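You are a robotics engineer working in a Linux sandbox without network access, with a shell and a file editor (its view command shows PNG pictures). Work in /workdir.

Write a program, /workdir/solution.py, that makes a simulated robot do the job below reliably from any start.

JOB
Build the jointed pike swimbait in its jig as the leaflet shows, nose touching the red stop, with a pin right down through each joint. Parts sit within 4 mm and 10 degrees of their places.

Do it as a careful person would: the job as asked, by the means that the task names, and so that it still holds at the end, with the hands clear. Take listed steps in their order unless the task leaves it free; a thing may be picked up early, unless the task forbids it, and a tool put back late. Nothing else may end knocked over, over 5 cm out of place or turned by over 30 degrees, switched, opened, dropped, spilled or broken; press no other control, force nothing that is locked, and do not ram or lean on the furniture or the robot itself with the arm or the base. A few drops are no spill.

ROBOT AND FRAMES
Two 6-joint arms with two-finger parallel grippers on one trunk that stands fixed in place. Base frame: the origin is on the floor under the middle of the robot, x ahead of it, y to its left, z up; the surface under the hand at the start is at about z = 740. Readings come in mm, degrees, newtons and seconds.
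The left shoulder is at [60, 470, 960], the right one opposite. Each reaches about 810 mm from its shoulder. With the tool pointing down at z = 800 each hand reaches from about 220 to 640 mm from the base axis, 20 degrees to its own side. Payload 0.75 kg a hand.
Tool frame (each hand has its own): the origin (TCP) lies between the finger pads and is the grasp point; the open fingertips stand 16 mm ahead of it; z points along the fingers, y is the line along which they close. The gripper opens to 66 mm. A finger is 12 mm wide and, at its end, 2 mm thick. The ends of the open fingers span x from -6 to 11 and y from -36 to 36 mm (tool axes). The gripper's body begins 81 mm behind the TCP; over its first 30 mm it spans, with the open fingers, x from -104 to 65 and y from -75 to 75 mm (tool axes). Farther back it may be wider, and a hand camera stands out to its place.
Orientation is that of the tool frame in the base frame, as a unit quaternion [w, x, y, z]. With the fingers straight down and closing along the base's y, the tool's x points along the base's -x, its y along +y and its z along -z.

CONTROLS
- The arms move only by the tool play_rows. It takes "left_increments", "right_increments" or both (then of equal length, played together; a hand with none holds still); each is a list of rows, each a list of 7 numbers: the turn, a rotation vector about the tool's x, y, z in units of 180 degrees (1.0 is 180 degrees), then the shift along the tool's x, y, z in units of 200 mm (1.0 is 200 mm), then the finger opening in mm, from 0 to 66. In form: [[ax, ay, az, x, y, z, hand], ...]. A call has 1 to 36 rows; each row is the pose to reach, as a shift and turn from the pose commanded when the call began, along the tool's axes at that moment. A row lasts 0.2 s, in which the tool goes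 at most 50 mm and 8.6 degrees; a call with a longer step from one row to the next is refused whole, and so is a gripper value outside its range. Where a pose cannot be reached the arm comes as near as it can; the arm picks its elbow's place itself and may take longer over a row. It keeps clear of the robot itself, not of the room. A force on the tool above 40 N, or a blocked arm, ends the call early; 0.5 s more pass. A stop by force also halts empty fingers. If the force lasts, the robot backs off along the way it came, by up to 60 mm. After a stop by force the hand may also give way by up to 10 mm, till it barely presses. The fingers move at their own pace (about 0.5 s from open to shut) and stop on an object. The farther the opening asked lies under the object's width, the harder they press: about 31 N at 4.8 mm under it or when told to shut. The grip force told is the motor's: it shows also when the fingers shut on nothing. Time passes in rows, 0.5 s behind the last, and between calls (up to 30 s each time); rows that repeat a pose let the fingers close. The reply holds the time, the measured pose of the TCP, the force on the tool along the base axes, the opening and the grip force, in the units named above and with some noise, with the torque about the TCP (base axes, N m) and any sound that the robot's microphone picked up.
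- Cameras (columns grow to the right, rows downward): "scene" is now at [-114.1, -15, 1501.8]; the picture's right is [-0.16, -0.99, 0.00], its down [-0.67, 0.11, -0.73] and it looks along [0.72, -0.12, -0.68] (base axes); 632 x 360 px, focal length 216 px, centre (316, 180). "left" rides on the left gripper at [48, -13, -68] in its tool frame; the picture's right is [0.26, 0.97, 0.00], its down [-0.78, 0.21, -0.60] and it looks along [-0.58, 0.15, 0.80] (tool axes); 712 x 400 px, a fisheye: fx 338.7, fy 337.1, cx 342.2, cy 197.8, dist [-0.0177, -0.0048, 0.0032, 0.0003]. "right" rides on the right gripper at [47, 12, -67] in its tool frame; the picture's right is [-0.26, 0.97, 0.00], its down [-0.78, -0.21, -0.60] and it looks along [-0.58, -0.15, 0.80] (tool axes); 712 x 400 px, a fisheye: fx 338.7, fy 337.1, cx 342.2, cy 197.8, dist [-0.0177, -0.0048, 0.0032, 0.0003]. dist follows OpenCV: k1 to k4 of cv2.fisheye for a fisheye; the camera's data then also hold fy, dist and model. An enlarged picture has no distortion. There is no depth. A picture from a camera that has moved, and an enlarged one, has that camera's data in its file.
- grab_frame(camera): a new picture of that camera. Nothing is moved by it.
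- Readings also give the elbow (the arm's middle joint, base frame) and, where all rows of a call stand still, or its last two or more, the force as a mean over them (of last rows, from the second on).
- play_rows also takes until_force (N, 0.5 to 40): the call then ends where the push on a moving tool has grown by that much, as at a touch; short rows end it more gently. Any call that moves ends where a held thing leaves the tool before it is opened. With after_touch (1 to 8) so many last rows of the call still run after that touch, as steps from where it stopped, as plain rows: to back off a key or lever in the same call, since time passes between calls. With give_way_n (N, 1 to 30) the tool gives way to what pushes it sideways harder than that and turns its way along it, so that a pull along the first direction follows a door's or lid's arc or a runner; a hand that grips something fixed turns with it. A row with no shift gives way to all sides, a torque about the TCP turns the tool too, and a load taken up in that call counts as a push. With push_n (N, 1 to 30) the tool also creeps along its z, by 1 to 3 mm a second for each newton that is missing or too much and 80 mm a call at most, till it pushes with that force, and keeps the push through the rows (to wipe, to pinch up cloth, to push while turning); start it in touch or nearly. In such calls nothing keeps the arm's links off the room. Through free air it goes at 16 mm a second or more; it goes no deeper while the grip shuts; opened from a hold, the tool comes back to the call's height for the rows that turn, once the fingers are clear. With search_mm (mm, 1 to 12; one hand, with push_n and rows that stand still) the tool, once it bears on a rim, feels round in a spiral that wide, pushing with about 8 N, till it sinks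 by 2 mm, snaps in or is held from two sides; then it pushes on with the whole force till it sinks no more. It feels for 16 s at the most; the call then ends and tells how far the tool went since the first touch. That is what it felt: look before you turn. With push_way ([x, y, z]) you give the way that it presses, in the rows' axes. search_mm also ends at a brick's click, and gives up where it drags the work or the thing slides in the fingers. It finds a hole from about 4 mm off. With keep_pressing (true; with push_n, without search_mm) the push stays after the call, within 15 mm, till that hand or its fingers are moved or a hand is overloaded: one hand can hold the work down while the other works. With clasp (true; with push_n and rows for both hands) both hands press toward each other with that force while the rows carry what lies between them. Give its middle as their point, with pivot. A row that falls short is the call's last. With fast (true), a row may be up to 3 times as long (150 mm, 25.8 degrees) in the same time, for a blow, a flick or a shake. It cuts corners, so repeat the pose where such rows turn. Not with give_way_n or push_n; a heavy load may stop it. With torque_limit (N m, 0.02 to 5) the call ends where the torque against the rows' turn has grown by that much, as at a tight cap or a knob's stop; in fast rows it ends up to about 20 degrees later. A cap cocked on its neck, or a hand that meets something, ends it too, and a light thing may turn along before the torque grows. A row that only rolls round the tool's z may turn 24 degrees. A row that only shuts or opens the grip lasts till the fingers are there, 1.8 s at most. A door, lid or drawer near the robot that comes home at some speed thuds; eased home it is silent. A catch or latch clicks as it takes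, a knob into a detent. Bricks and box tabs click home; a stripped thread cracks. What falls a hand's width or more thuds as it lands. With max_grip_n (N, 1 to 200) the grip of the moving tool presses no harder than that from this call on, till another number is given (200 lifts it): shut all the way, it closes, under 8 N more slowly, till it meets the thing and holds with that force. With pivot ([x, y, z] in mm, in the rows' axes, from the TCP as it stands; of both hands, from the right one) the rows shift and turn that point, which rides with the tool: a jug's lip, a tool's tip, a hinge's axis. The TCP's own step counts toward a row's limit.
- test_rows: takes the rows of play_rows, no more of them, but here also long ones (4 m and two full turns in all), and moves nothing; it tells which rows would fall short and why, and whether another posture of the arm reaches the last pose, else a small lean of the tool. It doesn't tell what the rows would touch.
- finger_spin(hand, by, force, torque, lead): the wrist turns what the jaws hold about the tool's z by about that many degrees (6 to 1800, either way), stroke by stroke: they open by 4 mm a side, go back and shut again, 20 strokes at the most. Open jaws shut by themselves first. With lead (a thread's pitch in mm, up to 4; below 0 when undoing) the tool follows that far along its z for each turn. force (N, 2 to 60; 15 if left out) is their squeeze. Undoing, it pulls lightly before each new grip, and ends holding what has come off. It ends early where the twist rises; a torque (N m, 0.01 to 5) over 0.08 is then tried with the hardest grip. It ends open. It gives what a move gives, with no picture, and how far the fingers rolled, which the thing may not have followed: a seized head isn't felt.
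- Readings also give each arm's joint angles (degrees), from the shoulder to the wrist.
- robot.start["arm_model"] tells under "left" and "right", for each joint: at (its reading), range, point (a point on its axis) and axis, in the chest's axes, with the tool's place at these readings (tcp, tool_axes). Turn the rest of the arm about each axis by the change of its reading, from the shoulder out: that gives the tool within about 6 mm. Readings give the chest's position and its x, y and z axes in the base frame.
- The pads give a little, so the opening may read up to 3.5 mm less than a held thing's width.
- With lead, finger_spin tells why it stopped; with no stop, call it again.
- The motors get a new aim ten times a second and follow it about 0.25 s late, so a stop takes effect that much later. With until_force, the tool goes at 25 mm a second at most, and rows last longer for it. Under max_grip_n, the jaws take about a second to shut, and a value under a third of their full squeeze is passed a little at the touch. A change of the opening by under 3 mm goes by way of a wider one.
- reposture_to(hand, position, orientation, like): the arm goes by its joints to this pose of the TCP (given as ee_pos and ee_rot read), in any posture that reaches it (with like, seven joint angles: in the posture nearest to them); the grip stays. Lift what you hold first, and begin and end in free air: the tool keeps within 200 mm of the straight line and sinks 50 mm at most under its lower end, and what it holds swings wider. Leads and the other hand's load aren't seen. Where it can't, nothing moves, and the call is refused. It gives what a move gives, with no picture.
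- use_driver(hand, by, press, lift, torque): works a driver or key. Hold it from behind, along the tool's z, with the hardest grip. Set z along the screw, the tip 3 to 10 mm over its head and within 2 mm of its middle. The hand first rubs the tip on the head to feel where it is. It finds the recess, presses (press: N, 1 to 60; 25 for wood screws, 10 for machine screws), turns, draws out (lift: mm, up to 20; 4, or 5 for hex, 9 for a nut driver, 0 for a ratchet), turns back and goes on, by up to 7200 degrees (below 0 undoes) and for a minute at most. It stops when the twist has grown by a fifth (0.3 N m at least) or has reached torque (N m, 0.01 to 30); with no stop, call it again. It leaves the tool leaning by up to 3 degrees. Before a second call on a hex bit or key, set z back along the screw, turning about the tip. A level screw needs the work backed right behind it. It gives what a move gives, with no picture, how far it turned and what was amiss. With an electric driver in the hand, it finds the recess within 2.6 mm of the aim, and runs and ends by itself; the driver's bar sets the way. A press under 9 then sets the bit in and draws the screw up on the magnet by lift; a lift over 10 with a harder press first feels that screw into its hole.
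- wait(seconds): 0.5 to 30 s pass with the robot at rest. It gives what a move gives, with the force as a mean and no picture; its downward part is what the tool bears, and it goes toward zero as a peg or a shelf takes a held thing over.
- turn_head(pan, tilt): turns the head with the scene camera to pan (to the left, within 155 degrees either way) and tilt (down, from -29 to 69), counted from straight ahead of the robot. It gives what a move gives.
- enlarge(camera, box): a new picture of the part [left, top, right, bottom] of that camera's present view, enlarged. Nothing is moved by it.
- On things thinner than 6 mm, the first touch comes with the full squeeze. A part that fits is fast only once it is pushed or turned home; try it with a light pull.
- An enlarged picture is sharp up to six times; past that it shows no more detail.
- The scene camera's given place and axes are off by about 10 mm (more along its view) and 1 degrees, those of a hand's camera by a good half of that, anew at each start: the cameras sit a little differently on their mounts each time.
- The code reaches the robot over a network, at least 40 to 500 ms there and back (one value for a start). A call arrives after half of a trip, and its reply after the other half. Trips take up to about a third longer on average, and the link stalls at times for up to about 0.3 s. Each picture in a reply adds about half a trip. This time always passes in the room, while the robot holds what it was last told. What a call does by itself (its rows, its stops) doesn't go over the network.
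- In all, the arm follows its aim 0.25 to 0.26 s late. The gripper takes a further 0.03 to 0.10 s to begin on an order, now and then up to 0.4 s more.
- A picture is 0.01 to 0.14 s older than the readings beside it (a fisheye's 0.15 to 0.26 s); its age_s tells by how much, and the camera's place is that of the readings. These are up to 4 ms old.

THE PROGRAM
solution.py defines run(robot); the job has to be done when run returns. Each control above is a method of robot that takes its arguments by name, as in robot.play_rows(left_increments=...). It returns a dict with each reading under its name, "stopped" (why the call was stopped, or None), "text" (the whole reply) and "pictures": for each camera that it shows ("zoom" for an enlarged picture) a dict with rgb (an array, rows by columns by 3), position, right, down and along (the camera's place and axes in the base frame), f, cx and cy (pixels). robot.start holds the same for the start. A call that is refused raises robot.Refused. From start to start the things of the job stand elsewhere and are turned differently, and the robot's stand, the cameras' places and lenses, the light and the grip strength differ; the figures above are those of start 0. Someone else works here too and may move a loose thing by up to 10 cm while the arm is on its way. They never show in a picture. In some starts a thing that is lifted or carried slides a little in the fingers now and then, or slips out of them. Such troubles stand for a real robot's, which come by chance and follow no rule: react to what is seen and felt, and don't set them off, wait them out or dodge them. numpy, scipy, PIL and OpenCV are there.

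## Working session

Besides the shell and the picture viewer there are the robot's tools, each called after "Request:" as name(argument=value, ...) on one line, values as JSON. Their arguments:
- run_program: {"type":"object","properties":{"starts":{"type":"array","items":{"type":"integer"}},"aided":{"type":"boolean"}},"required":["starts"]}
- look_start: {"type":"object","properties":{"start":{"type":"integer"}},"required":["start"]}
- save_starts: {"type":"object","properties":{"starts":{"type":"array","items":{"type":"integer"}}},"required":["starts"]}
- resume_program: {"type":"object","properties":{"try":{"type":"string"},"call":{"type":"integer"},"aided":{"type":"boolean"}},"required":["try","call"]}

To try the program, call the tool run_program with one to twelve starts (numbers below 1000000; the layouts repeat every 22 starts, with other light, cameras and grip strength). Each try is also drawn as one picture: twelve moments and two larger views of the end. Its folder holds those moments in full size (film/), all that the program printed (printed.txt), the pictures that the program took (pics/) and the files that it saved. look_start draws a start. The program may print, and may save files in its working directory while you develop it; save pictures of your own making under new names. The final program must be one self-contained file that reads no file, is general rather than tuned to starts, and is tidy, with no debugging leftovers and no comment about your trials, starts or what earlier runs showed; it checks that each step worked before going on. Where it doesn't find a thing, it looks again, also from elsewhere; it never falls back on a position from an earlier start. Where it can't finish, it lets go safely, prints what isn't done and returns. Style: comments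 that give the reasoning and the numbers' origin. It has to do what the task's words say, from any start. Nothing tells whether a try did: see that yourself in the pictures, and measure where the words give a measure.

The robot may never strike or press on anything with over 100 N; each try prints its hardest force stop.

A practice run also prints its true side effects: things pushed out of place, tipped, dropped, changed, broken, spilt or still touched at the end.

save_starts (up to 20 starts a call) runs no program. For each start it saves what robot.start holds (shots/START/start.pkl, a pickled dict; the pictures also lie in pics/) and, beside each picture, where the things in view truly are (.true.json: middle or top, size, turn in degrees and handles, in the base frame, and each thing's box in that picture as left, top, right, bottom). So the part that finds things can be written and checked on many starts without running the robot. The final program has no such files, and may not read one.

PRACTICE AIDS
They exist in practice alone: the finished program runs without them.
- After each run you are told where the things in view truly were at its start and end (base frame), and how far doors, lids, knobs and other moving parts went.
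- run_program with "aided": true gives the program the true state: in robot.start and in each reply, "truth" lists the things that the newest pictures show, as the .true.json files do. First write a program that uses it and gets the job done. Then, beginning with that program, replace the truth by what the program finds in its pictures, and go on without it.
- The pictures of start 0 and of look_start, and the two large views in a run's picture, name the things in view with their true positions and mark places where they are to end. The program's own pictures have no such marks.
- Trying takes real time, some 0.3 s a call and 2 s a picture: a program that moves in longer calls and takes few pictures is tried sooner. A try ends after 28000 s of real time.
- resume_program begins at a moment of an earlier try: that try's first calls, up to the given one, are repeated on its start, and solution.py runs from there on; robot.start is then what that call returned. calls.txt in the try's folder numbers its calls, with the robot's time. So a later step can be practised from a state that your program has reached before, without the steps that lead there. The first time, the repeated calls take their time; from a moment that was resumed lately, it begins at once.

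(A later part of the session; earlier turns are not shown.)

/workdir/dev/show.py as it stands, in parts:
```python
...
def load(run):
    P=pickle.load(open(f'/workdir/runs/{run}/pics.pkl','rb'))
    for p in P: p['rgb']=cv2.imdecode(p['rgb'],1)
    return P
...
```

```bash
cd /workdir && cat src/h_hands.py
```

```text
# ---------------------------------------------------------------------------------------------
# Looking, travelling, taking and leaving.
# ---------------------------------------------------------------------------------------------

SPINS = pose(axes=turn(Z, np.arange(0, 360, 10)))  # a pin may be turned any way about its shaft
ASKEW = list(itertools.product((0, -8, 8, -16, 16, -24, 24), (0, -12, 12, -24, 24)))
LIGHT_GRIP = 4  # N; a part held so slips in the fingers before the board slides on the table


def kind_of(name):
    return name.rstrip(' 123')


class Hands:
    """Both arms and the cameras at work in the room."""

    def __init__(self, robot):
        self.link = Link(robot)
        self.arms = [Arm(self.link, side) for side in ('left', 'right')]
        self.room = self.scene_lens = None
        self.scene_fix = np.eye(4)  # takes the scene camera's given pose to the one that suits the bench
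        self.built = []  # the names of the parts that are in their places

    @property
    def anchors(self):
        return [self.room.bench, *(self.room.parts[name] for name in self.built)]

    # ----- travelling

    def travel(self, arm, goal):
        """Takes a hand through free air to a pose; the other hand makes way if need be."""
        angles = self.room.route(arm, goal)
        other = self.room.other_than(arm)
        if angles is None and not self.is_parked(other):
            self.park(other)
            angles = self.room.route(arm, goal)
        if angles is None:
            raise Trouble(f'no free way for the {arm.side} arm')
        arm.sweep(angles)
        self.check_hold(arm)

    @staticmethod
    def parking(arm):
        """Beside the table's work area and out of the scene camera's view of it."""
        return pose([330, 540 * arm.outward, 1000], DOWN)

    def is_parked(self, arm):
        return norm(place_of(arm.reading) - place_of(self.parking(arm))) < 80

    def park(self, arm):
        if not self.is_parked(arm):
            angles = self.room.route(arm, self.parking(arm)) if self.room else None
            if angles is None:
                start, end = arm.joints(arm.reading), arm.joints(self.parking(arm))
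                angles = start + np.linspace(0, 1, 13)[1:, None] * (end - start)
            arm.sweep(angles)

    def make_room(self, arm, tools):
        """Parks the other hand if it is near any of the poses that this one is going to."""
        if self.room.gaps_to_other(arm, np.array(tools)).min() < 30:
            self.park(self.room.other_than(arm))

    # ----- the scene camera

    def scene_view(self, point, width):
        lens = self.scene_lens
        middle, half = lens.pixels(carry(inverse(self.scene_fix), point)), width / 2 / lens.pixel_mm(point)
        half = np.array([half, half * lens.size[1] / lens.size[0]])
        middle = np.clip(middle, half, lens.size - half)
        view = View(self.link.picture('scene', [int(n) for n in (*(middle - half), *(middle + half))]))
        view.pose = self.scene_fix @ view.pose
        return view

    def find_room(self):
        """Finds the bench, looking straight ahead first, and notes the parts that stand in its holders."""
        for pan, tilt in ((5, 50), (-15, 45), (25, 45), (5, 60)):
            self.link.call('turn_head', pan=pan, tilt=tilt)
            self.scene_lens = View(self.link.picture('scene'))
            mats = patches(colour_masks(self.scene_lens)[0], 300)
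            for middle in (self.scene_lens.on_level(mat.mean(0), BOARD_Z) for mat in mats):
                if not 250 < middle[0] < 900:
                    continue
                view = self.scene_view(middle, 1100)
                given = view.pose
                bench = find_bench(view)
                if bench:
                    self.scene_fix, self.room = view.pose @ inverse(given), Room(bench, self.arms)
                    for name, place in HOLDERS.items():
                        self.room.parts[name] = Thing(SHAPES[kind_of(name)], bench.pose @ pose(place), slack([1, 1, 0.7], 4))
                    return view
        raise Trouble('the board with the jig is nowhere to be seen')

    def survey(self, overview=None):
        """Finds the segments that are not built in yet."""
        room = self.room
        if overview is None:
            for arm in self.arms:
                self.park(arm)
            overview = self.scene_view(carry(room.bench.pose, [127, 20, 0]), 1100)
        wanted = [name for name in SEGMENTS if name not in self.built]
        for name in wanted:
            room.parts.pop(name, None)
        spots = self.green_spots(overview)
        while spots and wanted:
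            view = self.scene_view(spots[0], 470)
            in_sight = [spot for spot in self.green_spots(view) if view.shows(spot, 60)]
            spots = [spot for spot in spots[1:] if not view.shows(spot, 70)]
            for _ in range(len(wanted) + len(in_sight)):
                if not in_sight or not wanted:
                    break
                spot = in_sight.pop(0)
                found = {name: recognise(view, room.bench, view.pixels(spot), self.free_green(view), SHAPES[name], room.things)
                         for name in wanted}
                name = max(found, key=lambda name: found[name][0])
                if found[name][0] > 0.55:
                    room.parts[name] = found[name][1]
                    wanted.remove(name)
                    # Two segments that touch make one patch: what is left of it is the other one.
                    in_sight = [spot for spot in self.green_spots(view) if view.shows(spot, 60)]

    def free_green(self, view):
        green = colour_masks(view)[1]
        for name, part in self.room.parts.items():
            if name in SEGMENTS:
                green &= cv2.dilate(np.uint8(view.cover(part)), np.ones((5, 5))) == 0
        return green

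    def green_spots(self, view):
        """The middles of green patches that no known segment explains and that aren't on the leaflet."""
        spots = []
        for patch in patches(self.free_green(view), 12):
            spot = view.on_level(patch.mean(0), BOARD_Z + 15)
            x, y, _ = carry(inverse(self.room.bench.pose), spot)
            if len(patch) * view.pixel_mm(spot) ** 2 > 200 and -260 < y < (190 if -190 < x < 430 else 300):
                spots.append(spot)
        return spots

    # ----- the hands' cameras

    def align(self, view, reach, rolls=(0,), scales=(1,)):
        """Moves a view till the bench and what is built lie right in it; tells how well they do."""
        believed, anchors, things = beliefs(view), self.anchors, self.room.things
        view.pose = inverse(slide(view, anchors, reach, things, rolls, scales)[0]) @ view.pose
        if reach > 20:
            view.pose = inverse(slide(view, anchors, 12, things, (-2, 0, 2), (0.97, 1, 1.03))[0]) @ view.pose
        fit([view], anchors, believed, min(reach, 7), things)
        shares, lengths = np.transpose([view.match(anchor, things) for anchor in anchors])
        return shares @ lengths / (lengths.sum() + 20)

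    def look(self, arm, point=None, width=None):
        """A picture from a hand, set right against the bench. The arm learns from it where it is."""
        view = arm.look(point, width)
        believed = view.pose, view.doubt
        # How far off the things ahead may show, from the doubt in the camera's place and aim.
        blur = np.sqrt(np.trace(view.doubt[:3, :3])) + 150 * np.sqrt(np.trace(view.doubt[3:, 3:]))
        for reach in (min(4 + 2 * blur, 60), 60):
            wide = reach > 20
            if self.align(view, reach, *([(-8, -4, 0, 4, 8), (0.92, 1, 1.08)] if wide else [])) > 0.4:
                arm.learn(view)
                break
            view.pose, view.doubt = believed
        return view

    def prepare(self, arm):
        """Finds the camera's mount, and the arm's errors from two views of the jig."""
        jig = carry(self.room.bench.pose, [[60 if arm.side == 'left' else 240, y, 0] for y in (-20, 20)])
        arm.opening, sight, mounted = OPEN, None, False
        for looks in range(1, 6):
            self.travel(arm, next(tool for tool in self.room.viewpoints(arm, jig + 50 * Z, sight)))
            mounted = mounted or arm.find_mount(arm.look())
            sight = self.look(arm).pose[:3, 2]
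            if mounted and looks >= 2 and arm.is_placed():
                return
        raise Trouble(f"the {arm.side} hand's camera can't make out the jig")

    def track(self, views, part, reach):
        """Fits a part that should be within reach mm of its believed pose; tells how well it shows."""
        believed, things = beliefs(part), self.room.things
        part.pose = slide(views[0], [part], reach, things)[0] @ part.pose
        fit(views, [part], believed, 3, things)
        return match(views, part, things)

    def measure_grip(self, arm, views):
        """The pads fix the held part across them; along them it may have shifted and swung."""
        part, things, pads = arm.held, self.room.things, carry(arm.tool, PADS)
        believed = {part: (part.pose, slack([1.5, 0.8, 1.5], [3, 10, 3], axes_of(arm.tool), part.centre - pads))}
        swings = turned_about(part.pose, turn(arm.tool[:3, 1], np.outer([12, 25, 40, 60], [1, -1]).ravel()), pads)
        fits = []
        for start in (part.pose, None, *swings):
            part.pose = believed[part][0]
            part.pose = slide(views[0], [part], 12, things)[0] @ part.pose if start is None else start
            fit(views, [part], believed, 3, things)
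            # Most often nothing has changed, so another pose has to match clearly better.
            fits.append((match(views, part, things) - 0.07 * bool(fits), part.pose))
            if fits[-1][0] > 0.72:
                break
        score, part.pose = max(fits, key=lambda found: found[0])
        if score < 0.4:
            arm.follow()
            raise Trouble(f"the part in the {arm.side} hand can't be made out")
        arm.regard(arm.tool)
        return score

    # ----- taking and leaving

    def holder_of(self, name):
        return next((arm for arm in self.arms if arm.held and arm.held is self.room.parts.get(name)), None)

    def check_hold(self, arm):
        if arm.held and arm.width < 0.4 * arm.grasp.width:
            name = next(name for name, part in self.room.parts.items() if part is arm.held)
            arm.held = None
            del self.room.parts[name]
            raise Trouble(f'the {name} has slipped out of the {arm.side} hand')

    def aim(self, name, arm, grasp, tool, reach):
        """Looks at a part that is about to be taken, and moves the tool's planned pose along with it.
        Gives None if the part has to be planned for anew."""
        part = self.room.parts[name]
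        before, standing = part.pose, name not in SEGMENTS and not self.holder_of(name)
        view = self.look(arm) if name in SEGMENTS else self.look(arm, part.centre, 100)
        part.doubt = part.doubt + slack([reach / 4, reach / 4, reach / 12], [1, 1, reach / 4])
        if self.track([view], part, reach) < 0.45:
            part.pose = before
            if not self.holder_of(name) and name not in self.built:
                del self.room.parts[name]
                return None
        moved = carry(part.pose, grasp.point) - carry(before, grasp.point)
        # A part that stands in its holder is at the edge of the reach, so the tool keeps its angle.
        goal = shifted(tool, moved) if standing else part.pose @ inverse(before) @ tool
        return goal if norm(moved) < 8 and angle_between(goal, tool) < 12 else None

    def take(self, name, arm, grasp, tool, way=Z, force=200):
        """Comes in to a grasp from some way off, looking twice, and grips. False if the part had moved."""
        part = self.room.parts[name]
        arm.opening = OPEN
        self.travel(arm, shifted(tool, 55 * way))
        tool = self.aim(name, arm, grasp, tool, 12 if name in SEGMENTS else 4)
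        if tool is not None:
            arm.opening = wide_enough(grasp.width)
            arm.settle(shifted(tool, 28 * way), within=2.5, height=6)
            tool = self.aim(name, arm, grasp, tool, 4)
        if tool is None:
            return False
        for _ in range(3):
            arm.settle(shifted(tool, 7 * way), within=1.3, height=3)
            # Stepping down by the readings doesn't overshoot, and it stops on the part's holder.
            arm.sink(tool, step=4) if way is Z else arm.settle(tool, within=1.2, height=1.2)
            if norm(arm.miss(tool, PADS)) < 2.5:
                break
        arm.set_fingers(0, force)
        if not max(grasp.width - 4, 0.4 * grasp.width) < arm.width < grasp.width + 3:
            width = arm.width
            self.let_go(arm, grasp.width, way)
            raise Trouble(f'the fingers shut to {width:.1f} mm instead of on the {name}')
        # The pads have centred the part and turned it square to them.
        grip = inverse(arm.tool) @ part.pose
        if kind_of(name) == 'pin':
            swing = np.cross(grip[:3, 2], unit(grip[:3, 2] * [1, 0, 1]))
        else:
            swing = np.cross(axes_of(grip) @ grasp.pose[:3, 1], Y)
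        point = carry(grip, grasp.point)
        grip = shifted(turned_about(grip, spin(swing), point), -point * Y)
        arm.held, arm.grasp = part, grasp._replace(pose=inverse(grip))
        return True

    def let_go(self, arm, width, way=Z):
        """Opens the fingers a little, where they are, and draws them clear."""
        arm.relax()
        arm.held = None
        arm.set_fingers(wide_enough(width))
        arm.glide(shifted(arm.tool, 55 * way), step=12)

    def lower(self, arm, place):
        """Lets the held part down on its place. The grip eases, so that the part can lie flat."""
        point = carry(arm.grip, arm.held.pivot)
        for height, within in ((14, 2.0), (3, 1.0)):
            arm.settle(shifted(place, height * Z) @ arm.grasp.pose, point, within, height / 3 + 0.5)
        arm.glide(shifted(place, -1.5 * Z) @ arm.grasp.pose, step=2)
        arm.set_fingers(0, LIGHT_GRIP)

    def plan(self, name, goal, arm=None):
        """The next move of a part toward its goal: the pick-up or, for a hand that holds it, the next stop."""
        part, kind = self.room.parts[name], kind_of(name)
        grasps = GRASPS[kind] + ([arm.grasp] if arm else [])
        start = Station(part.pose @ SPINS) if kind == 'pin' else Station(part.pose, ASKEW)
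        for detours in (False, True):
            others = meetings(self.room) if kind == 'tail fin' else relays(self.room, part) if detours and kind in SEGMENTS else []
            ways = Ways(self.room, part, grasps, goal, others)
            cost, *move = ways.next_stop(arm) if arm else ways.pick_up(start)
            if cost < (np.inf if detours else 25):  # a relay alone costs 20
                return move
        raise Trouble(f'no hand can bring the {name} to its place')

    def pick_up(self, name, goal):
        if name not in self.room.parts:
            self.survey()
        if name not in self.room.parts:
            raise Trouble(f'the {name} is nowhere to be seen')
        arm, grasp, tool = self.plan(name, goal)
        self.make_room(arm, [tool, shifted(tool, 60 * Z)])
        # Gripped hard and askew, a fin would jam in its holder and drag the board along.
        if self.take(name, arm, grasp, tool, force=10 if 'fin' in name else 200):
            start = arm.tool
            arm.glide(shifted(start, 22 * Z), step=5)
            if 'fin' in name:
                arm.set_fingers(0)
            arm.glide(shifted(start, 60 * Z), step=15)
            self.check_hold(arm)

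    def hand_over(self, name, giver, grasp):
        taker, part = self.room.other_than(giver), giver.held
        tool = part.pose @ grasp.pose
        if self.take(name, taker, grasp, tool, -tool[:3, 2]):
            self.let_go(giver, grasp.width, -giver.tool[:3, 2])
        else:
            giver.regard(giver.tool)

    def fetch(self, name, goal):
        """Brings a part over a station, by way of relays and the other hand if need be. Gives the hand."""
        for _ in range(12):
            arm = self.holder_of(name)
            if arm is None:
                self.pick_up(name, goal)
                continue
            station, tool, grasp = self.plan(name, goal, arm)
            self.make_room(arm, [tool, shifted(tool, station.rise * Z)])
            self.travel(arm, shifted(tool, station.rise * Z))
            view = self.look(arm)
            if station is goal:
                return arm, view
            if station.rise == 0:
                self.hand_over(name, arm, grasp)
            else:
                part = arm.held
                self.measure_grip(arm, [view])
                self.lower(arm, station.poses[0])
                self.let_go(arm, arm.grasp.width)
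                part.pose, part.doubt = station.poses[0], slack([3, 3, 1], 4)
        raise Trouble(f'the {name} keeps getting away')
```

```bash
cd /workdir && cat src/i_job.py dev/dbg.py dev/mock.py
```

```text
# ---------------------------------------------------------------------------------------------
# The job, in the leaflet's order.
# ---------------------------------------------------------------------------------------------

STEPS = ('head', 'chest', 'pin 1', 'belly', 'pin 2', 'tail', 'pin 3', 'tail fin', 'dorsal fin')

# For each part that goes into a hole: its leading point, and how far that goes down from the mouth.
ENTRIES = {'pin': ([0, 0, -PIN_LENGTH], PIN_LENGTH - PIN_HEAD), 'tail fin': ([0, 0, -10.3], 24.0),
           'dorsal fin': ([0, 0, -15], 13.5)}


class Job(Hands):
    def host_of(self, name):
        """The segment that a pin or fin goes into."""
        return SEGMENTS[int(name[-1]) - 1] if kind_of(name) == 'pin' else 'tail'

    def place_for(self, name):
        """Where a part belongs, going by where the parts before it have come to lie."""
        bench, parts = self.room.bench.pose, self.room.parts
        if name == 'head':
            return bench
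        if name in SEGMENTS:
            ahead = SEGMENTS[SEGMENTS.index(name) - 1]
            x, y, _ = carry(inverse(bench) @ parts[ahead].pose, [HOLE_X[ahead], 0, 20])
            # The eye's play lets each joint come a little back toward the channel's middle.
            return bench @ pose([x - EYE_X, y - np.clip(y, -0.5, 0.5), 0])
        host = self.host_of(name)
        spot = {'pin': [HOLE_X.get(host), 0, SEAT_Z + PIN_HEAD], 'tail fin': [BEAD_SLOT_X, 0, 21.6],
                'dorsal fin': [DORSAL_SLOT_X, 0, 41.5]}[kind_of(name)]
        return parts[host].pose @ pose(spot)

    def add_segment(self, name):
        """Sets a segment down in the channel behind its place and slides it home."""
        # The tongue reaches 12 mm into the fork, and has to come down clear of it.
        run_up = pose([7 if name == 'head' else 20, 0, 0])
        arm, view = self.fetch(name, Station(self.place_for(name) @ run_up))
        self.measure_grip(arm, [view])
        arm.settle(shifted(self.place_for(name) @ run_up, 16 * Z) @ arm.grasp.pose, within=2.5, height=4)
        view = self.look(arm)
        self.measure_grip(arm, [view])
        self.review([view])
        self.lower(arm, self.place_for(name) @ run_up)
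        self.slide_home(name, arm)

    def true_up(self, name):
        """Takes a segment of the fish lightly where it lies, and slides it to its place."""
        part = self.room.parts[name]
        ways = Ways(self.room, part, GRASPS[name], Station(self.place_for(name)), [])
        cost, arm, grasp, tool = ways.pick_up(Station(part.pose))
        if np.isinf(cost):
            raise Trouble(f'no hand can get at the {name} in the jig')
        self.make_room(arm, [tool, shifted(tool, 60 * Z)])
        if self.take(name, arm, grasp, tool, force=LIGHT_GRIP):
            self.slide_home(name, arm)

    def slide_home(self, name, arm):
        """Slides the lightly held segment along the floor till the fish ahead of it meets the stop."""
        part, place = arm.held, self.place_for(name)
        if name not in self.built:
            self.built.append(name)
        along = place[:3, 0]
        gap = max(0, (place_of(self.room.parts['head'].pose) - place_of(self.room.bench.pose)) @ along) * (name != 'head')
        goal = shifted(place, -1.5 * Z - (gap + 1.5) * along) @ arm.grasp.pose
        left = (place_of(arm.tool) - place_of(goal)) @ along
        for behind in [*np.arange(left - 6, 2, -6), 0, 0]:
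            arm.glide(shifted(goal, behind * along), step=2)
        self.let_go(arm, arm.grasp.width)
        part.pose, part.doubt = place, slack([3, 2, 0.3], [2, 0.5, 3], axes_of(place))
        view = self.look(arm)
        self.track([view], part, 10)
        self.review([view])

    def misfit(self, name):
        """How many mm a segment's eye lies off the hole ahead of it, or the nose off the stop."""
        parts = self.room.parts
        if name == 'head':
            return norm(carry(inverse(self.room.bench.pose) @ parts[name].pose, [0, 0, 13])[:2] * [1, 0.5])
        ahead = SEGMENTS[SEGMENTS.index(name) - 1]
        return norm((carry(parts[name].pose, [EYE_X, 0, 20]) - carry(parts[ahead].pose, [HOLE_X[ahead], 0, 20]))[:2])

    def watch(self, arm, points):
        """Brings the other hand to look at some points along this one's closing axis."""
        watcher = self.room.other_than(arm)
        watcher.opening = OPEN
        for tool in itertools.islice(self.room.viewpoints(watcher, points, np.cross(Z, arm.tool[:3, 1])), 6):
            angles = self.room.route(watcher, tool)
            if angles is not None:
                watcher.sweep(angles)
                self.look(watcher)
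                return watcher
        raise Trouble('the other hand finds no place to watch from')

    def review(self, views, *others):
        """Fits the fish anew, since its loose segments get nudged; pins and fins go with them."""
        parts = self.room.parts
        segments = [parts[name] for name in self.built if name in SEGMENTS]
        seats = {name: inverse(parts[self.host_of(name)].pose) @ parts[name].pose
                 for name in self.built if name not in SEGMENTS}
        for segment in segments:
            segment.doubt = slack([1.5, 1.5, 0.2], [1.5, 0.3, 1.5], axes_of(segment.pose))
        fit(views, [*others, *segments, self.room.bench], beliefs(*others, *segments, *views), 2, self.room.things)
        for name, seat in seats.items():
            parts[name].pose = parts[self.host_of(name)].pose @ seat

    def sight(self, name, arm, watcher):
        """Measures the held part against the segment that it goes into, with both hands' cameras."""
        part, (tip, depth) = arm.held, ENTRIES[kind_of(name)]
        self.check_hold(arm)
        middle = (part.centre + carry(self.place_for(name), tip) + depth * Z) / 2
        views = [self.look(hand, middle, 95) for hand in (watcher, arm)]
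        self.measure_grip(arm, views)
        part.doubt = slack(0.7, 3, lever=part.centre - carry(arm.tool, PADS))
        self.review(views, part)
        arm.regard(views[1].pose @ inverse(arm.mount))
        arm.learn(views[1])
        return views

    def tool_for(self, name, arm, height):
        """The tool's pose that holds the part so many mm straight over its place."""
        place = self.place_for(name)
        if kind_of(name) == 'pin':
            swing = spin(np.cross(arm.held.pose[:3, 2], place[:3, 2]))
            place = pose(place_of(place), swing @ axes_of(arm.held.pose))
        return place @ pose(height * Z) @ arm.grasp.pose

    def tip_of(self, name):
        """Where the leading point of a pin or fin is, from the middle of its hole's mouth."""
        tip, depth = ENTRIES[kind_of(name)]
        return carry(self.room.parts[name].pose, tip) - carry(self.place_for(name) @ pose(depth * Z), tip)

    def add_insert(self, name):
        kind = kind_of(name)
        tip, depth = ENTRIES[kind]
        place = shifted(self.place_for(name), (6 if kind == 'pin' else 2) * Z)
        arm, _ = self.fetch(name, Station(place @ SPINS if kind == 'pin' else place, sights=tip - np.outer([1, 6, 12], Z)))
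        part, mouth = arm.held, carry(self.place_for(name), tip) + depth * Z
        watcher = self.watch(arm, mouth + np.outer([4, 15, 30], Z))
        self.sight(name, arm, watcher)
        for _ in range(12):
            arm.land(self.tool_for(name, arm, depth + 3), carry(arm.grip, tip), 0.8)
            self.sight(name, arm, watcher)
            # Under load the hand gives way by up to 3 mm unread, so it takes more than that to be in.
            if norm(self.tip_of(name)[:2]) < 1.0 and arm.sink(self.tool_for(name, arm, depth - 7), carry(arm.grip, tip)):
                break
        else:
            raise Trouble(f"the {name} doesn't find its hole")
        self.built.append(name)
        # The fingers stop short of the segment's back; once through the eye, a pin drops by itself.
        arm.sink(self.tool_for(name, arm, 11 if kind == 'pin' else -4), force=9, step=5)
        self.let_go(arm, arm.grasp.width)
        part.pose, part.doubt = self.place_for(name), slack([0.5, 0.5, 5], 3)
        view = self.look(watcher, mouth, 95)
        self.review([view])
        if self.track([view], part, 6) < 0.45:
            raise SystemError(f'the {name} is not in its place')

    def begin(self):
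        for arm in self.arms:
            self.park(arm)
        self.survey(self.find_room())
        for arm in reversed(self.arms):
            self.prepare(arm)
            if arm.side == 'right':
                self.park(arm)

    def step(self, name):
        if name in SEGMENTS:
            self.add_segment(name)
            for _ in range(4):
                if self.misfit(name) > 1.4:
                    self.true_up(name)
        else:
            self.add_insert(name)

    def recover(self):
        """After a trouble: notes what has slipped, lets go of the fish and draws both hands clear."""
        for arm in self.arms:
            with contextlib.suppress(Trouble):
                self.check_hold(arm)
            with contextlib.suppress(Trouble):
                if arm.held in self.anchors or arm.held is None and arm.opening == 0:
                    self.let_go(arm, arm.width)
                elif self.room.gaps(*arm.balls(arm.tool, arm.width)) < 25:
                    arm.glide(shifted(arm.tool, 50 * Z))

    def work(self):
        if self.room is None:
            self.begin()
        for _ in range(4):
            try:
                for name in STEPS:
                    if name not in self.built:
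                        self.step(name)
                self.true_up('tail')
                break
            except Trouble as trouble:
                print(trouble)
                self.recover()
        for arm in self.arms:
            self.park(arm)


def run(robot):
    Job(robot).work()
# ===== development trailer =====
import pickle, traceback, base64, zlib, os, time as _time, io as _io
np.set_printoptions(precision=1, suppress=True, linewidth=200)
class DBG: calls=0; job=None; n=0; pics=[]; out=None; resume=None; stop=None; verbose=False; truth={}
def note(*a):
    print('%4d %6.1f'%(DBG.calls,DBG.job.link.readings['time']),*a,file=DBG.out,flush=True)
def _b(P):
    if DBG.job.room is None: return place_of(P)
    P=inverse(DBG.job.room.bench.pose)@P; return '%s r%s'%(place_of(P),np.degrees(rotation_vector(P)))
def _name(t):
    return next((k for k,v in DBG.job.room.parts.items() if v is t),'?')
_call=Link.call
def call(self,control,**k):
    r=_call(self,control,**k); DBG.calls+=1
    for t in r.get('truth') or []:
        if 'yaw' in t: DBG.truth[t['name']+(str(int((t['centre'][1]+2000)//22)) if 'pin' in t['name'] else '')]=t
    if r.get('stopped') or 'sound' in r.get('text','') or 'heard' in r.get('text',''): note('REPLY',control,r.get('stopped'),[l for l in r['text'].splitlines() if not l.startswith(('left_','right_','chest','head','time'))])
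    return r
Link.call=call
_picture=Link.picture
def picture(self,camera,box=None):
    p=_picture(self,camera,box); DBG.pics.append(dict(p,rgb=cv2.imencode('.png',np.asarray(p['rgb'],np.uint8))[1],cam=camera,call=DBG.calls,truth=self.readings.get('truth'))); return p
Link.picture=picture
_vinit=View.__init__
def vinit(self,p): _vinit(self,p); self.index=len(DBG.pics)-1
View.__init__=vinit
def keep(view,tag):
    room=DBG.job.room
    if view.index>=0: DBG.pics[view.index].update(pose=view.pose,tag=tag,bench=room.bench.pose,parts={k:t.pose for k,t in room.parts.items()},riders=[at for _,at in view.riders],doubt=view.doubt)
def wrap(cls,name,before=None,after=None):
    f=getattr(cls,name)
    def g(self,*a,**k):
        m=before(self,*a,**k) if before else None
        r=f(self,*a,**k)
        if after: after(self,r,m,*a,**k)
        return r
    setattr(cls,name,g)
def _F(a): return 'F%s w%.1f g%.0f'%(np.array(a.link.readings[a.side+'_wrist_force']),a.width,a.link.readings[a.side+'_grasp_force'])
def _held(a): return (' held '+_b(a.held.pose)) if a.held else ''
def _miss(a,goal,point=(2.5,0,11)): return (carry(a.tool,point)-carry(goal,point))@axes_of(DBG.job.room.bench.pose)
wrap(Arm,'settle',lambda s,*a,**k:DBG.calls,lambda s,r,m,goal,point=(2.5,0,11),*a,**k:note('settle',s.side[0],r,DBG.calls-m,'miss',_miss(s,goal,point),_F(s)))
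wrap(Arm,'land',lambda s,*a,**k:DBG.calls,lambda s,r,m,goal,point,*a,**k:note('land',s.side[0],r,DBG.calls-m,'miss',_miss(s,goal,point),_F(s)))
wrap(Arm,'glide',None,lambda s,r,m,goal,*a,**k:note('   glide',s.side[0],'miss',_miss(s,goal),_F(s),_held(s)))
wrap(Arm,'sink',lambda s,*a,**k:DBG.calls,lambda s,r,m,goal,point=PADS,*a,**k:note('sink',s.side[0],r,DBG.calls-m,'miss',_miss(s,goal,point),_F(s)))
wrap(Arm,'set_fingers',None,lambda s,r,m,*a,**k:note('fingers',s.side[0],_F(s)))
wrap(Arm,'find_mount',None,lambda s,r,m,*a,**k:note('mount',s.side[0],r,place_of(s.mount)))
wrap(Hands,'travel',None,lambda s,r,m,a,goal:note('travel',a.side[0],_b(goal),'miss',_miss(a,goal),'q',a.joints(a.reading).round(),_F(a)))
wrap(Hands,'align',lambda s,v,*a,**k:v.pose,lambda s,r,m,v,reach,*a,**k:(note('   align pic',v.index,'reach %.0f score %.2f'%(reach,r),'moved',twist_between(m,v.pose,[0,0,120])*[1,1,1,57,57,57]),keep(v,'align')))
wrap(Hands,'track',lambda s,v,p,*a,**k:p.pose,lambda s,r,m,vs,p,*a,**k:(note('track',_name(p),'pics',[v.index for v in vs],'%.2f'%r,_b(p.pose),'moved',twist_between(m,p.pose,p.pivot)*[1,1,1,57,57,57]),[keep(v,'track') for v in vs]))
wrap(Hands,'survey',None,lambda s,r,m,*a,**k:note('survey',*['%s %s;'%(n,_b(s.room.parts[n].pose)) for n in SEGMENTS if n in s.room.parts]))
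wrap(Hands,'take',lambda s,n,arm,g,tool,*a,**k:note('take',n,arm.side,'at',g.point,'tilt %.0f'%angle_of(tool[:3,2],-Z),'camera','up' if tool[2,0]>0 else 'down'),lambda s,r,m,*a,**k:r or note('NOT TAKEN'))
wrap(Hands,'measure_grip',lambda s,a,vs:a.held.pose,lambda s,r,m,a,vs:(note('grip',_name(a.held),'pics',[v.index for v in vs],'%.2f'%r,'moved (tool axes)',(twist_between(m,a.held.pose,a.grasp.point).reshape(2,3)@axes_of(a.tool)).ravel()*[1,1,1,57,57,57]),[keep(v,'grip') for v in vs]))
wrap(Job,'slide_home',None,lambda s,r,m,n,a:note('HOME',n,'misfit %.1f'%s.misfit(n),*[_b(s.room.parts[k].pose) for k in s.built if k in SEGMENTS]))
def _sighted(s,vs,m,name,arm,*a,**k):
    tip=ENTRIES[kind_of(name)][0]; B=axes_of(s.room.bench.pose)
    note('SIGHT',name,[v.index for v in vs],'tip',s.tip_of(name)@B,'axis',np.degrees(arm.held.pose[:3,2]@B)[:2],'host',_b(s.room.parts[s.host_of(name)].pose),['%.2f'%v.match(t,s.room.things)[0] for t in (arm.held,s.room.parts[s.host_of(name)]) for v in vs]); [keep(v,'sight') for v in vs]
wrap(Job,'sight',None,_sighted)
wrap(Arm,'play',None,lambda s,r,m,*a,**k:DBG.verbose and note('        play',s.side[0],_F(s)))
DBG.moves=[]
def _played(s,r,m,*a,**k):
    R=s.link.readings; DBG.moves.append(dict(call=DBG.calls,side=s.side,c0=m[0],r0=m[1],c=s.joints(s.command),r=s.joints(s.reading),taken=s.taken,bias=s.bias,tool=s.tool,F=R[s.side+'_wrist_force'],M=R[s.side+'_torque']))
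wrap(Arm,'play',lambda s,*a,**k:(s.joints(s.command),s.joints(s.reading)),_played)
wrap(Arm,'nudge',lambda s,sh,p,*a,**k:carry(s.tool,p),lambda s,r,m,sh,p,*a,**k:DBG.verbose and note('      nudge',sh,'got',carry(s.tool,p)-m,_F(s)))
class _P(pickle.Pickler):
    def persistent_id(self,o):
        if isinstance(o,Link): return 'link'
        if o is BENCH: return 'bench'
        if isinstance(o,Shape): return next(('shape '+k for k,v in SHAPES.items() if v is o),None)
        if isinstance(o,type) and o.__name__ in('Job','Arm','Room','Thing','View','Shape','Grasp'): return 'class '+o.__name__
    def reducer_override(self,o):
        if isinstance(o,(Job,Arm,Room,Thing,View,Shape)):
            d=dict(o.__dict__)
            if isinstance(o,View): d.update(rgb=None,pyramid=None,fields={})
            return (object.__new__,(type(o),),d)
        return NotImplemented
def checkpoint(job,tag):
    f=_io.BytesIO(); _P(f).dump(job); open('state_%d.pkl'%DBG.calls,'wb').write(f.getvalue()); note('=== CHECKPOINT',tag)
def _truth():
    T=DBG.truth; j=T.get('swimbait jig')
    if j: note('TRUTH',*['%s %s y%.0f t%.0f;'%(k.replace('pike ','')[:9],np.array([j['centre'][1]+128.5-t['centre'][1],t['centre'][0]-j['centre'][0],t['centre'][2]-769]).round().astype(int),(t['yaw']-j['yaw']+180)%360-180,t['tilt']) for k,t in T.items() if k.startswith(('pike','hinge','tail','dorsal')) and abs(t['centre'][0]-j['centre'][0])<30])
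def _step(s,name):
    checkpoint(s,name+' real %.0f cpu %.0f'%(_time.time()-DBG.t0,_time.process_time())); _truth()
    if DBG.stop==name: raise SystemError('stop')
wrap(Job,'step',_step,None)
_tinit=Trouble.__init__
def tinit(self,*a): _tinit(self,*a); note('TROUBLE',*a)
Trouble.__init__=tinit
def run(robot):
    DBG.out=open('log.txt','w')
    if DBG.resume:
        link=Link(robot)
        class U(pickle.Unpickler):
            def persistent_load(self,k): return link if k=='link' else BENCH if k=='bench' else SHAPES[k[6:]] if k.startswith('shape') else globals()[k[6:]]
        DBG.calls,blob=DBG.resume; DBG.job=U(_io.BytesIO(zlib.decompress(base64.b64decode(blob)))).load()
    else: DBG.job=Job(robot)
    for a in DBG.job.arms: a.__dict__.setdefault('landings',0); a.__dict__.setdefault('grasp',None)
    t0=DBG.t0=_time.time()
    try: DBG.job.work()
    except SystemError as e: note('STOP',e); print('STOP',e)
    except Exception: note(traceback.format_exc()); print(traceback.format_exc()[-300:])
    finally:
        checkpoint(DBG.job,'end'); _truth(); note('real %.0f s, %d pictures'%(_time.time()-t0,len(DBG.pics))); pickle.dump(DBG.pics,open('pics.pkl','wb')); pickle.dump(DBG.moves,open('moves.pkl','wb'))
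"""python3 dev/mock.py starts... : runs solution.py (dbg build) on a kinematic mock with vision stubbed"""
import sys,os,pickle,json,time
src=open('/workdir/solution.py').read()
exec(compile(src,'solution.py','exec'))
def truth(s):
    th={}
    for c in ['scene','left','right']:
        for t in json.load(open(f'/workdir/shots/{s}/pics/000_{c}.true.json'))['things']: th[t['name']]=t
    return th
class Mock:
    Refused=RuntimeError
    def __init__(m,s):
        m.start=pickle.load(open(f'/workdir/shots/{s}/start.pkl','rb')); m.r={k:v for k,v in m.start.items() if k!='pictures'}; m.cmd={}; m.t=0; m.w=20; m.rng=np.random.default_rng(s)
        for side in('left','right'):
            w,x,y,z=m.r[side+'_ee_rot']; m.cmd[side]=pose(m.r[side+'_ee_pos'],Rotation.from_quat([x,y,z,w]).as_matrix())
    def reply(m,**k): return dict(m.r,time=m.t,stopped=None,text='',**k)
    def play_rows(m,**k):
        for side in('left','right'):
            rows=k.get(side+'_increments')
            if rows:
                rows=np.array(rows); assert len(rows)<=36 and np.isfinite(rows).all()
                P=m.cmd[side]@pose(rows[:,3:6]*200,spin(rows[:,:3]*np.pi)); Q=np.concatenate([m.cmd[side][None],P])
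                assert norm(np.diff(place_of(Q),axis=0)).max()<50 and angle_between(Q[1:],Q[:-1]).max()<8.6
                arm=DBG.job.arms[side=='right']; q=arm.joints(P[-1]); m.cmd[side]=P[-1]
                R=arm.chain(q-arm.SAG*q[1]-arm.taken)[2]; R=shifted(R,m.rng.normal(0,.3,3))
                x,y,z,w=Rotation.from_matrix(axes_of(R)).as_quat(); m.r[side+'_ee_pos']=list(place_of(R)); m.r[side+'_ee_rot']=[w,x,y,z]
                if rows[-1,6]>0: m.r[side+'_width']=rows[-1,6]
                elif m.r[side+'_width']>m.w+8: m.r[side+'_width']=m.w-.7
                m.t+=.2*len(rows)+.7
        return m.reply()
    def turn_head(m,**k): return m.reply()
    def wait(m,**k): return m.reply()
    def grab_frame(m,camera,box=None):
        p=dict(m.start['pictures'][camera]); p['rgb']=p['rgb'][:8,:8]; return m.reply(pictures={camera:p})
    enlarge=grab_frame
def find_room(self):
    sh={4:50,14:50,8:-50}.get(S,0); b=Thing(BENCH,pose([485,175.5+sh,CHANNEL_Z],turn(Z,-90))); self.room=Room(b,self.arms)
    for k,t in truth(S).items():
        if k.startswith('pike'):
            n=k.split()[1]; ax=turn(Z,t['yaw'])@(turn(X,90) if t['tilt']>60 else np.eye(3))
            self.room.parts[n]=Thing(SHAPES[n],pose(np.array(t['centre'])-ax@SHAPES[n].centre,ax))
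    for n,h in HOLDERS.items(): self.room.parts[n]=Thing(SHAPES[kind_of(n)],b.pose@pose(h))
Hands.find_room=find_room; Hands.survey=lambda s,*a,**k:None
def fit(*a,**k): pass
def slide(*a,**k): return np.eye(4),1.0
def match(*a,**k): return .9
View.match=lambda *a,**k:(.9,200)
Arm.find_mount=lambda *a:True
Arm.is_placed=lambda *a:True
Arm.learn=lambda s,v:None
wrap(Hands,'take',lambda s,n,arm,g,*a,**k:setattr(s.link.robot,'w',g.width))
if os.path.exists('/workdir/dev/mock_extra.py'): exec(open('/workdir/dev/mock_extra.py').read())
for S in map(int,sys.argv[1:]):
    os.makedirs(f'/tmp/mock/{S}',exist_ok=True); os.chdir(f'/tmp/mock/{S}'); DBG.calls=0; DBG.pics=[]; DBG.moves=[]; t0=time.time()
    R=Mock(S); run(R); print('start',S,'built',len(DBG.job.built),'calls',DBG.calls,'sim %.0f'%R.t,'cpu %.0f'%(time.time()-t0),flush=True)
```

```bash
cd /workdir && python3 -c "
import pickle
s=pickle.load(open('shots/0/start.pkl','rb'))
for j in s['arm_model']['left']['joints'] if 'joints' in s['arm_model']['left'] else s['arm_model']['left'].items(): print(j)
"; ls runs | tail -8; nproc; cat dev/lg.sh; grep -n "CHECKPOINT" runs/025_start0/log.txt | cut -c1-80
```

```text
('at', [50.4, 9.11, 0.0, 78.44, 0.0, 93.76, 50.22])
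('range', [[-175.0, 175.0], [-104.0, 70.0], [0.0, 0.0], [2.0, 178.0], [-175.0, 175.0], [-105.0, 126.0], [-175.0, 175.0]])
('point', [[60.0, 470.0, -48.0], [60.0, 470.0, 0.0], [60.0, 470.0, 0.0], [127.8, 388.1, 286.8], [255.2, 234.1, 295.3], [318.8, 157.2, 299.6], [317.3, 159.0, 194.9]])
('axis', [[0.0, 0.0, -1.0], [0.7705, 0.6375, 0.0], [0.0, 0.0, 0.0], [0.7705, 0.6375, 0.0], [-0.6369, 0.7698, -0.0427], [0.7705, 0.6375, 0.0001], [0.0146, -0.0177, 0.9997]])
('slides', [False, False, False, False, False, False, False])
('tcp', [316.0, 160.7, 99.9])
('tool_axes', [[-0.9999, 0.0021, 0.0138], [0.0024, 0.9998, 0.0177], [-0.0138, 0.0177, -0.9997]])
024_start0
024_start1
024_start4
024_start8
025_start0
025_start1
025_start4
025_start8
2
#!/bin/bash
# dev/lg.sh RUN from to [extra grep -v pattern]
awk -v a=$2 -v b=$3 '($1+0>=a && $1+0<=b) || $1+0==0' /workdir/runs/$1/log.txt | grep -v "align pic\|^    \+[a-z~^]\|^  File\|${4:-zzzz}" | cut -c1-${W:-175}
12:  22   48.6 === CHECKPOINT head real 58 cpu 9
86:  82  129.7 === CHECKPOINT chest real 146 cpu 12
146: 128  201.2 === CHECKPOINT pin 1 real 221 cpu 15
181: 166  260.3 === CHECKPOINT belly real 286 cpu 18
220: 200  318.1 === CHECKPOINT pin 2 real 348 cpu 20
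278: 264  422.7 === CHECKPOINT tail real 465 cpu 27
320: 304  482.0 === CHECKPOINT pin 3 real 533 cpu 30
398: 399  625.8 === CHECKPOINT tail fin real 694 cpu 40
467: 472  747.4 === CHECKPOINT dorsal fin real 824 cpu 54
542: 559  890.1 === CHECKPOINT end
```

```bash
cd /workdir && for s in 0 1; do awk '/CHECKPOINT tail fin/,/CHECKPOINT end/' runs/025_start$s/log.txt | grep -v "align pic" | grep -A14 "take .* fin" | cut -c1-190; echo; done
```

```text
 399  625.8 take tail fin left at [24.  0.  2.] tilt 46 camera down
 400  633.8 travel l [ 95.1 113.   71. ] r[ -3.9 134.7   9.4] miss [ 2.7 -0.3 -0.3] q [-27.  60.  46. -44.  54.  84.] F[-7.8  4.1  1.5] w66.1 g0
 401  633.8 track tail fin pics [83] 0.80 [ 75.6 114.7   4.4] r[0.6 0.4 0.9] moved [ 0.6  1.4 -0.3  0.4 -0.6  0.9]
 402  635.9    glide l miss [ 0.2 -0.6  0.1] F[-0.3  0.3  2.2] w19.8 g0 
 402  635.9 settle l True 1 miss [ 0.2 -0.6  0.1] F[-0.3  0.3  2.2] w19.8 g0
 403  635.9 track tail fin pics [84] 0.80 [ 74.7 114.6   4.1] r[ 0.9 -0.3  0.7] moved [-0.2  0.8  0.1 -0.7 -0.3 -0.2]
 404  637.9    glide l miss [-0.1  1.2  1.1] F[ 1.1 -1.2  1.6] w19.8 g0 
 404  637.9 settle l True 1 miss [-0.1  1.2  1.1] F[ 1.1 -1.2  1.6] w19.8 g0
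 406  640.3 sink l True 2 miss [-1.7 -0.4 -1.8] F[-1.1  0.3  1.3] w19.8 g0
 407  642.9 fingers l F[-2.9  0.1  0.7] w3.6 g10
 408  644.8    glide l miss [ -3.1  -2.3 -13.6] F[ 14.1  -6.9 -10.9] w3.6 g10  held [ 71.6 111.2  12.9] r[5.4 0.8 6. ]
 409  645.9 fingers l F[12.7 -7.5 -9.4] w2.9 g32
 410  647.5    glide l miss [ 1.   2.7 11.8] F[ 0.  -0.2 -1.7] w2.9 g31  held [ 75.7 116.4  75.6] r[ 6.9 -1.2  5.8]
 412  655.8 travel l [162.8 -25.1 120.1] r[ -0.  135.1   0. ] miss [ 2.  -0.6 -0.6] q [-39.  41.  72. -47.  49.  82.] F[ 5.4 -3.8 -2.4] w2.9 g30
 413  655.8 take tail fin right at [45.  0. 13.] tilt 30 camera up
 414  660.3 travel r [229.9 -23.7 177.8] r[  -0.6 -150.1   -0.6] miss [-0.8  0.5  0.9] q [ 40.  33.  69.  24.  59. 119.] F[-4.2 -3.7  0.3] w65.7 g0
 415  660.3 track tail fin pics [86] 0.62 [149.6 -22.6 108.6] r[ 0.8 -1.  -1. ] moved [-0.3  0.3  0.2 -0.9 -0.5 -0.4]
 416  662.7    glide r miss [ 1.8 -0.  -0.5] F[ 0.5 -1.1  1.7] w19.8 g0 
 416  662.7 settle r True 1 miss [ 1.8 -0.  -0.5] F[ 0.5 -1.1  1.7] w19.8 g0
 417  662.7 track tail fin pics [87] 0.74 [150.8 -22.6 108.4] r[-1.4 -1.3 -0.5] moved [ 0.2 -1.2 -0.  -0.2  2.2  0.4]
 418  664.8    glide r miss [-0.6 -0.6 -0.3] F[-5.3 -4.5 -0.7] w19.8 g0 
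 418  664.8 settle r True 1 miss [-0.6 -0.6 -0.3] F[-5.3 -4.5 -0.7] w19.8 g0
 419  665.8    glide r miss [0.2 0.6 2. ] F[-3.3 -2.8  0.1] w19.8 g0 
 420  666.8 settle r True 2 miss [-0.4  1.   0.9] F[-2.6 -4.2  0.2] w19.8 g0
 421  668.1 fingers r F[-0.8 -0.8  2.3] w2.9 g31
 423  670.4 fingers l F[-1.1  0.9 -0.5] w20.0 g0
 424  672.1    glide l miss [-0.7  0.4  1.2] F[ 5.  -4.2 -1.4] w20.0 g0 
 425  675.6 travel r [255.8  -2.3 100.3] r[  -0.9 -150.4   -0.3] miss [-1.5 -1.7  2.3] q [ 36.  38.  76.  28.  51. 109.] F[ 4.3  2.7 -0.4] w2.9 g31
 431  683.2 grip tail fin pics [90, 91] 0.71 moved (tool axes) [ 3.4 -0.5  0.3 -1.  -6.7  0.4]
--
 472  747.4 take dorsal fin right at [ 4.  0. 10.] tilt 50 camera up
 473  750.4 travel r [212.2 113.5  77.7] r[  -4.2 -129.7   -9.1] miss [-3.2 -1.9  2.7] q [31. 61. 45. 49. 48. 96.] F[-7.7 -4.4  1.3] w65.4 g0
 474  750.4 track dorsal fin pics [99] 0.86 [197.1 115.6   7.1] r[0.6 0.4 0.3] moved [ 0.6  0.4  0.1  0.4 -0.6  0.3]
 475  752.6    glide r miss [0.3 1.3 1.5] F[-7.3 -3.5  1.4] w19.5 g0 
 475  752.6 settle r True 1 miss [0.3 1.3 1.5] F[-7.3 -3.5  1.4] w19.5 g0
 476  752.6 track dorsal fin pics [100] 0.83 [196.9 115.5   7.1] r[0.3 0.1 0.3] moved [-0.2  0.2  0.  -0.2  0.3 -0. ]
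 477  754.5    glide r miss [0.9 1.9 0.4] F[-5.4 -2.9  2.2] w19.5 g0 
 479  756.4    glide r miss [-1.5  1.6  5. ] F[-1.2  0.  -1.7] w19.5 g0 
 480  757.3 settle r True 4 miss [ 1.  -0.2 -1.9] F[1.4 0.  0.9] w19.5 g0
 481  758.5 sink r True 1 miss [ 1.7 -1.2 -0.8] F[-2.9 -1.5  2. ] w19.5 g0
 482  761.1 fingers r F[-3.3 -2.7  2.5] w3.7 g11
 483  762.9    glide r miss [ 0.4 -1.5  0.4] F[ 5.4  3.4 -2.1] w3.4 g10  held [197.2 113.   29.4] r[ 4.6  0.2 -5.8]
 484  764.0 fingers r F[ 6.2  2.8 -2.3] w3.2 g31
 485  765.3    glide r miss [-1.6  1.7 -0.1] F[ 0.8  0.9 -2.9] w3.2 g31  held [195.2 116.2  66.9] r[ 4.9 -0.  -5.5]
 488  776.0 travel r [203.2  -0.3 108.7] r[  -2.1 -132.1   -0.1] miss [1.2 0.9 0.7] q [36. 41. 75. 54. 44. 91.] F[ 6.2  4.1 -1.5] w3.2 g31

 331  468.5 take tail fin left at [24.  0.  2.] tilt 41 camera down
 332  474.2 travel l [ 95.9 113.   71.5] r[ -3.6 139.7   9.8] miss [-0.2 -1.5  0. ] q [-27.  58.  47. -39.  53.  75.] F[-8.3  3.8  0.5] w66.1 g0
 333  474.2 track tail fin pics [71] 0.79 [ 76.7 115.    3.4] r[-0.1 -1.8 -0.2] moved [ 0.4  0.3 -0.2 -1.8  0.1 -0.2]
 334  476.1    glide l miss [-0.3 -0.4 -1.9] F[-5.1  2.8  1.8] w19.3 g0 
 334  476.1 settle l True 1 miss [-0.3 -0.4 -1.9] F[-5.1  2.8  1.8] w19.3 g0
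 335  476.1 track tail fin pics [72] 0.77 [ 74.5 114.3   4.3] r[ 1.  -0.6  0.9] moved [-0.2  2.2  0.2  1.3 -1.   1.1]
 336  477.8    glide l miss [1.8 1.3 4.1] F[ 1.7 -1.4  1.3] w19.3 g0 
 342  482.9 settle l True 7 miss [-0.2  1.   0.4] F[ 1.1 -0.6  0.9] w19.3 g0
 345  486.0 sink l True 3 miss [-1.7 -0.3 -2.7] F[-1.4  0.6  1.4] w19.3 g0
 346  487.0    glide l miss [-0.4 -0.6 -2. ] F[-1.5  0.8 -2.4] w19.3 g0 
 346  487.0 settle l True 1 miss [-0.4 -0.6 -2. ] F[-1.5  0.8 -2.4] w19.3 g0
 348  489.1 sink l False 2 miss [1.6 2.8 9.3] F[ 3.6 -1.7 -1.1] w19.3 g0
 349  489.9 settle l True 1 miss [ 0.6  0.6 -1.3] F[ 6.6 -4.  -1.5] w19.3 g0
 352  493.0 sink l False 3 miss [0.2 1.5 3.4] F[ 2.7 -1.5  0.1] w19.3 g0
 353  495.4 fingers l F[ 2.  -1.8  0.8] w3.7 g12
--
 359  508.2 take tail fin right at [45.  0. 13.] tilt 30 camera up
 360  512.4 travel r [249.9 -28.5 176.1] r[   1.  -149.7   -1. ] miss [ 0.1 -0.7 -0.5] q [ 37.  32.  70.  26.  64. 117.] F[-3.5 -3.9 -0.7] w66.1 g0
 361  512.4 track tail fin pics [74] 0.53 [171.3 -28.2 107. ] r[ 1.6 -0.2 -0.9] moved [-0.7 -2.  -0.4 -0.5 -0.7 -1.4]
 362  514.4    glide r miss [ 1.   0.4 -0. ] F[0.2 0.  2.2] w20.2 g0 
 362  514.4 settle r True 1 miss [ 1.   0.4 -0. ] F[0.2 0.  2.2] w20.2 g0
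 363  514.4 track tail fin pics [75] 0.48 [172.3 -30.1 106.6] r[-0.5 -1.5  0.4] moved [-1.3 -1.1  0.2 -1.2  2.1  1.3]
 364  516.2    glide r miss [-0.7  0.1  0.7] F[-4.5 -3.3  0.5] w20.2 g0 
 364  516.2 settle r True 1 miss [-0.7  0.1  0.7] F[-4.5 -3.3  0.5] w20.2 g0
 365  517.2    glide r miss [ 0.2  0.9 -0.8] F[-4.  -3.4  0.5] w20.2 g0 
 365  517.2 settle r True 1 miss [ 0.2  0.9 -0.8] F[-4.  -3.4  0.5] w20.2 g0
 366  518.5 fingers r F[-4.5 -3.   0.5] w2.8 g33
 368  520.6 fingers l F[-2.1  2.4 -1.7] w20.0 g0
 369  522.2    glide l miss [0.5 1.9 0.9] F[ 6.2 -4.5 -0.1] w20.0 g0 
 370  525.5 travel r [259.4  -0.9  97.4] r[   1.5 -150.3   -1.3] miss [ 1.1 -0.2  0.1] q [ 33.  41.  70.  30.  58. 108.] F[0.2 0.  1.5] w2.7 g33
 376  532.6 grip tail fin pics [78, 79] 0.79 moved (tool axes) [  6.1  -0.6  -0.3  -1.  -12.2   0.8]
--
 404  569.0 take dorsal fin right at [ 4.  0. 10.] tilt 52 camera down
 406  576.5 travel r [208.8 112.   81.4] r[-149.7    9.8   69.8] miss [1.6 3.9 2.9] q [ 31.  60.  46.  48.  43. -78.] F[-6.2 -4.7  0.7] w65.8 g0
 407  576.5 track dorsal fin pics [85] 0.83 [197.2 115.2   7.3] r[-0.1 -0.2 -0.6] moved [ 0.2  0.3  0.3 -0.2  0.1 -0.6]
 408  578.4    glide r miss [ 0.3 -0.9  0.3] F[ 1.3 -0.9  2.1] w19.8 g0 
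 408  578.4 settle r True 1 miss [ 0.3 -0.9  0.3] F[ 1.3 -0.9  2.1] w19.8 g0
 409  578.4 track dorsal fin pics [86] 0.81 [197.7 115.    7.1] r[ 0.   0.2 -0.8] moved [-0.2 -0.5 -0.3  0.4 -0.2 -0.2]
 410  580.0    glide r miss [0.1 0.6 0.2] F[-6.4 -2.9  1.8] w19.8 g0 
 410  580.0 settle r True 1 miss [0.1 0.6 0.2] F[-6.4 -2.9  1.8] w19.8 g0
 413  583.2 sink r True 3 miss [0.1 1.8 0.8] F[-2.9 -0.7  1.4] w19.8 g0
 414  585.5 fingers r F[-4.7 -3.8  4.8] w5.3 g11
 415  587.2    glide r miss [  2.3  -3.2 -20. ] F[ 13.    9.7 -12. ] w4.8 g11  held [200.2 112.8   8.9] r[  9.7  -1.2 -11.7]
 416  588.2 fingers r F[  9.3   5.2 -10.9] w3.9 g33
 417  589.9 REPLY play_rows stopped in row 4 (right hand): the force on the tool passed its limit at 40 N (the readings are from after the stop); the commanded pose is now the measured one [
 417  589.9 TROUBLE the right arm was stopped (stopped in row 4 (right hand): the force on the tool passed its limit at 40 N (the readings are from after the stop); the commanded pose is now
 418  591.9    glide r miss [  4.1  -9.  -49.8] F[ 26.   16.6 -15.2] w3.0 g33  held [207.3  98.1  10.2] r[  4.7  -4.3 -11.9]
```

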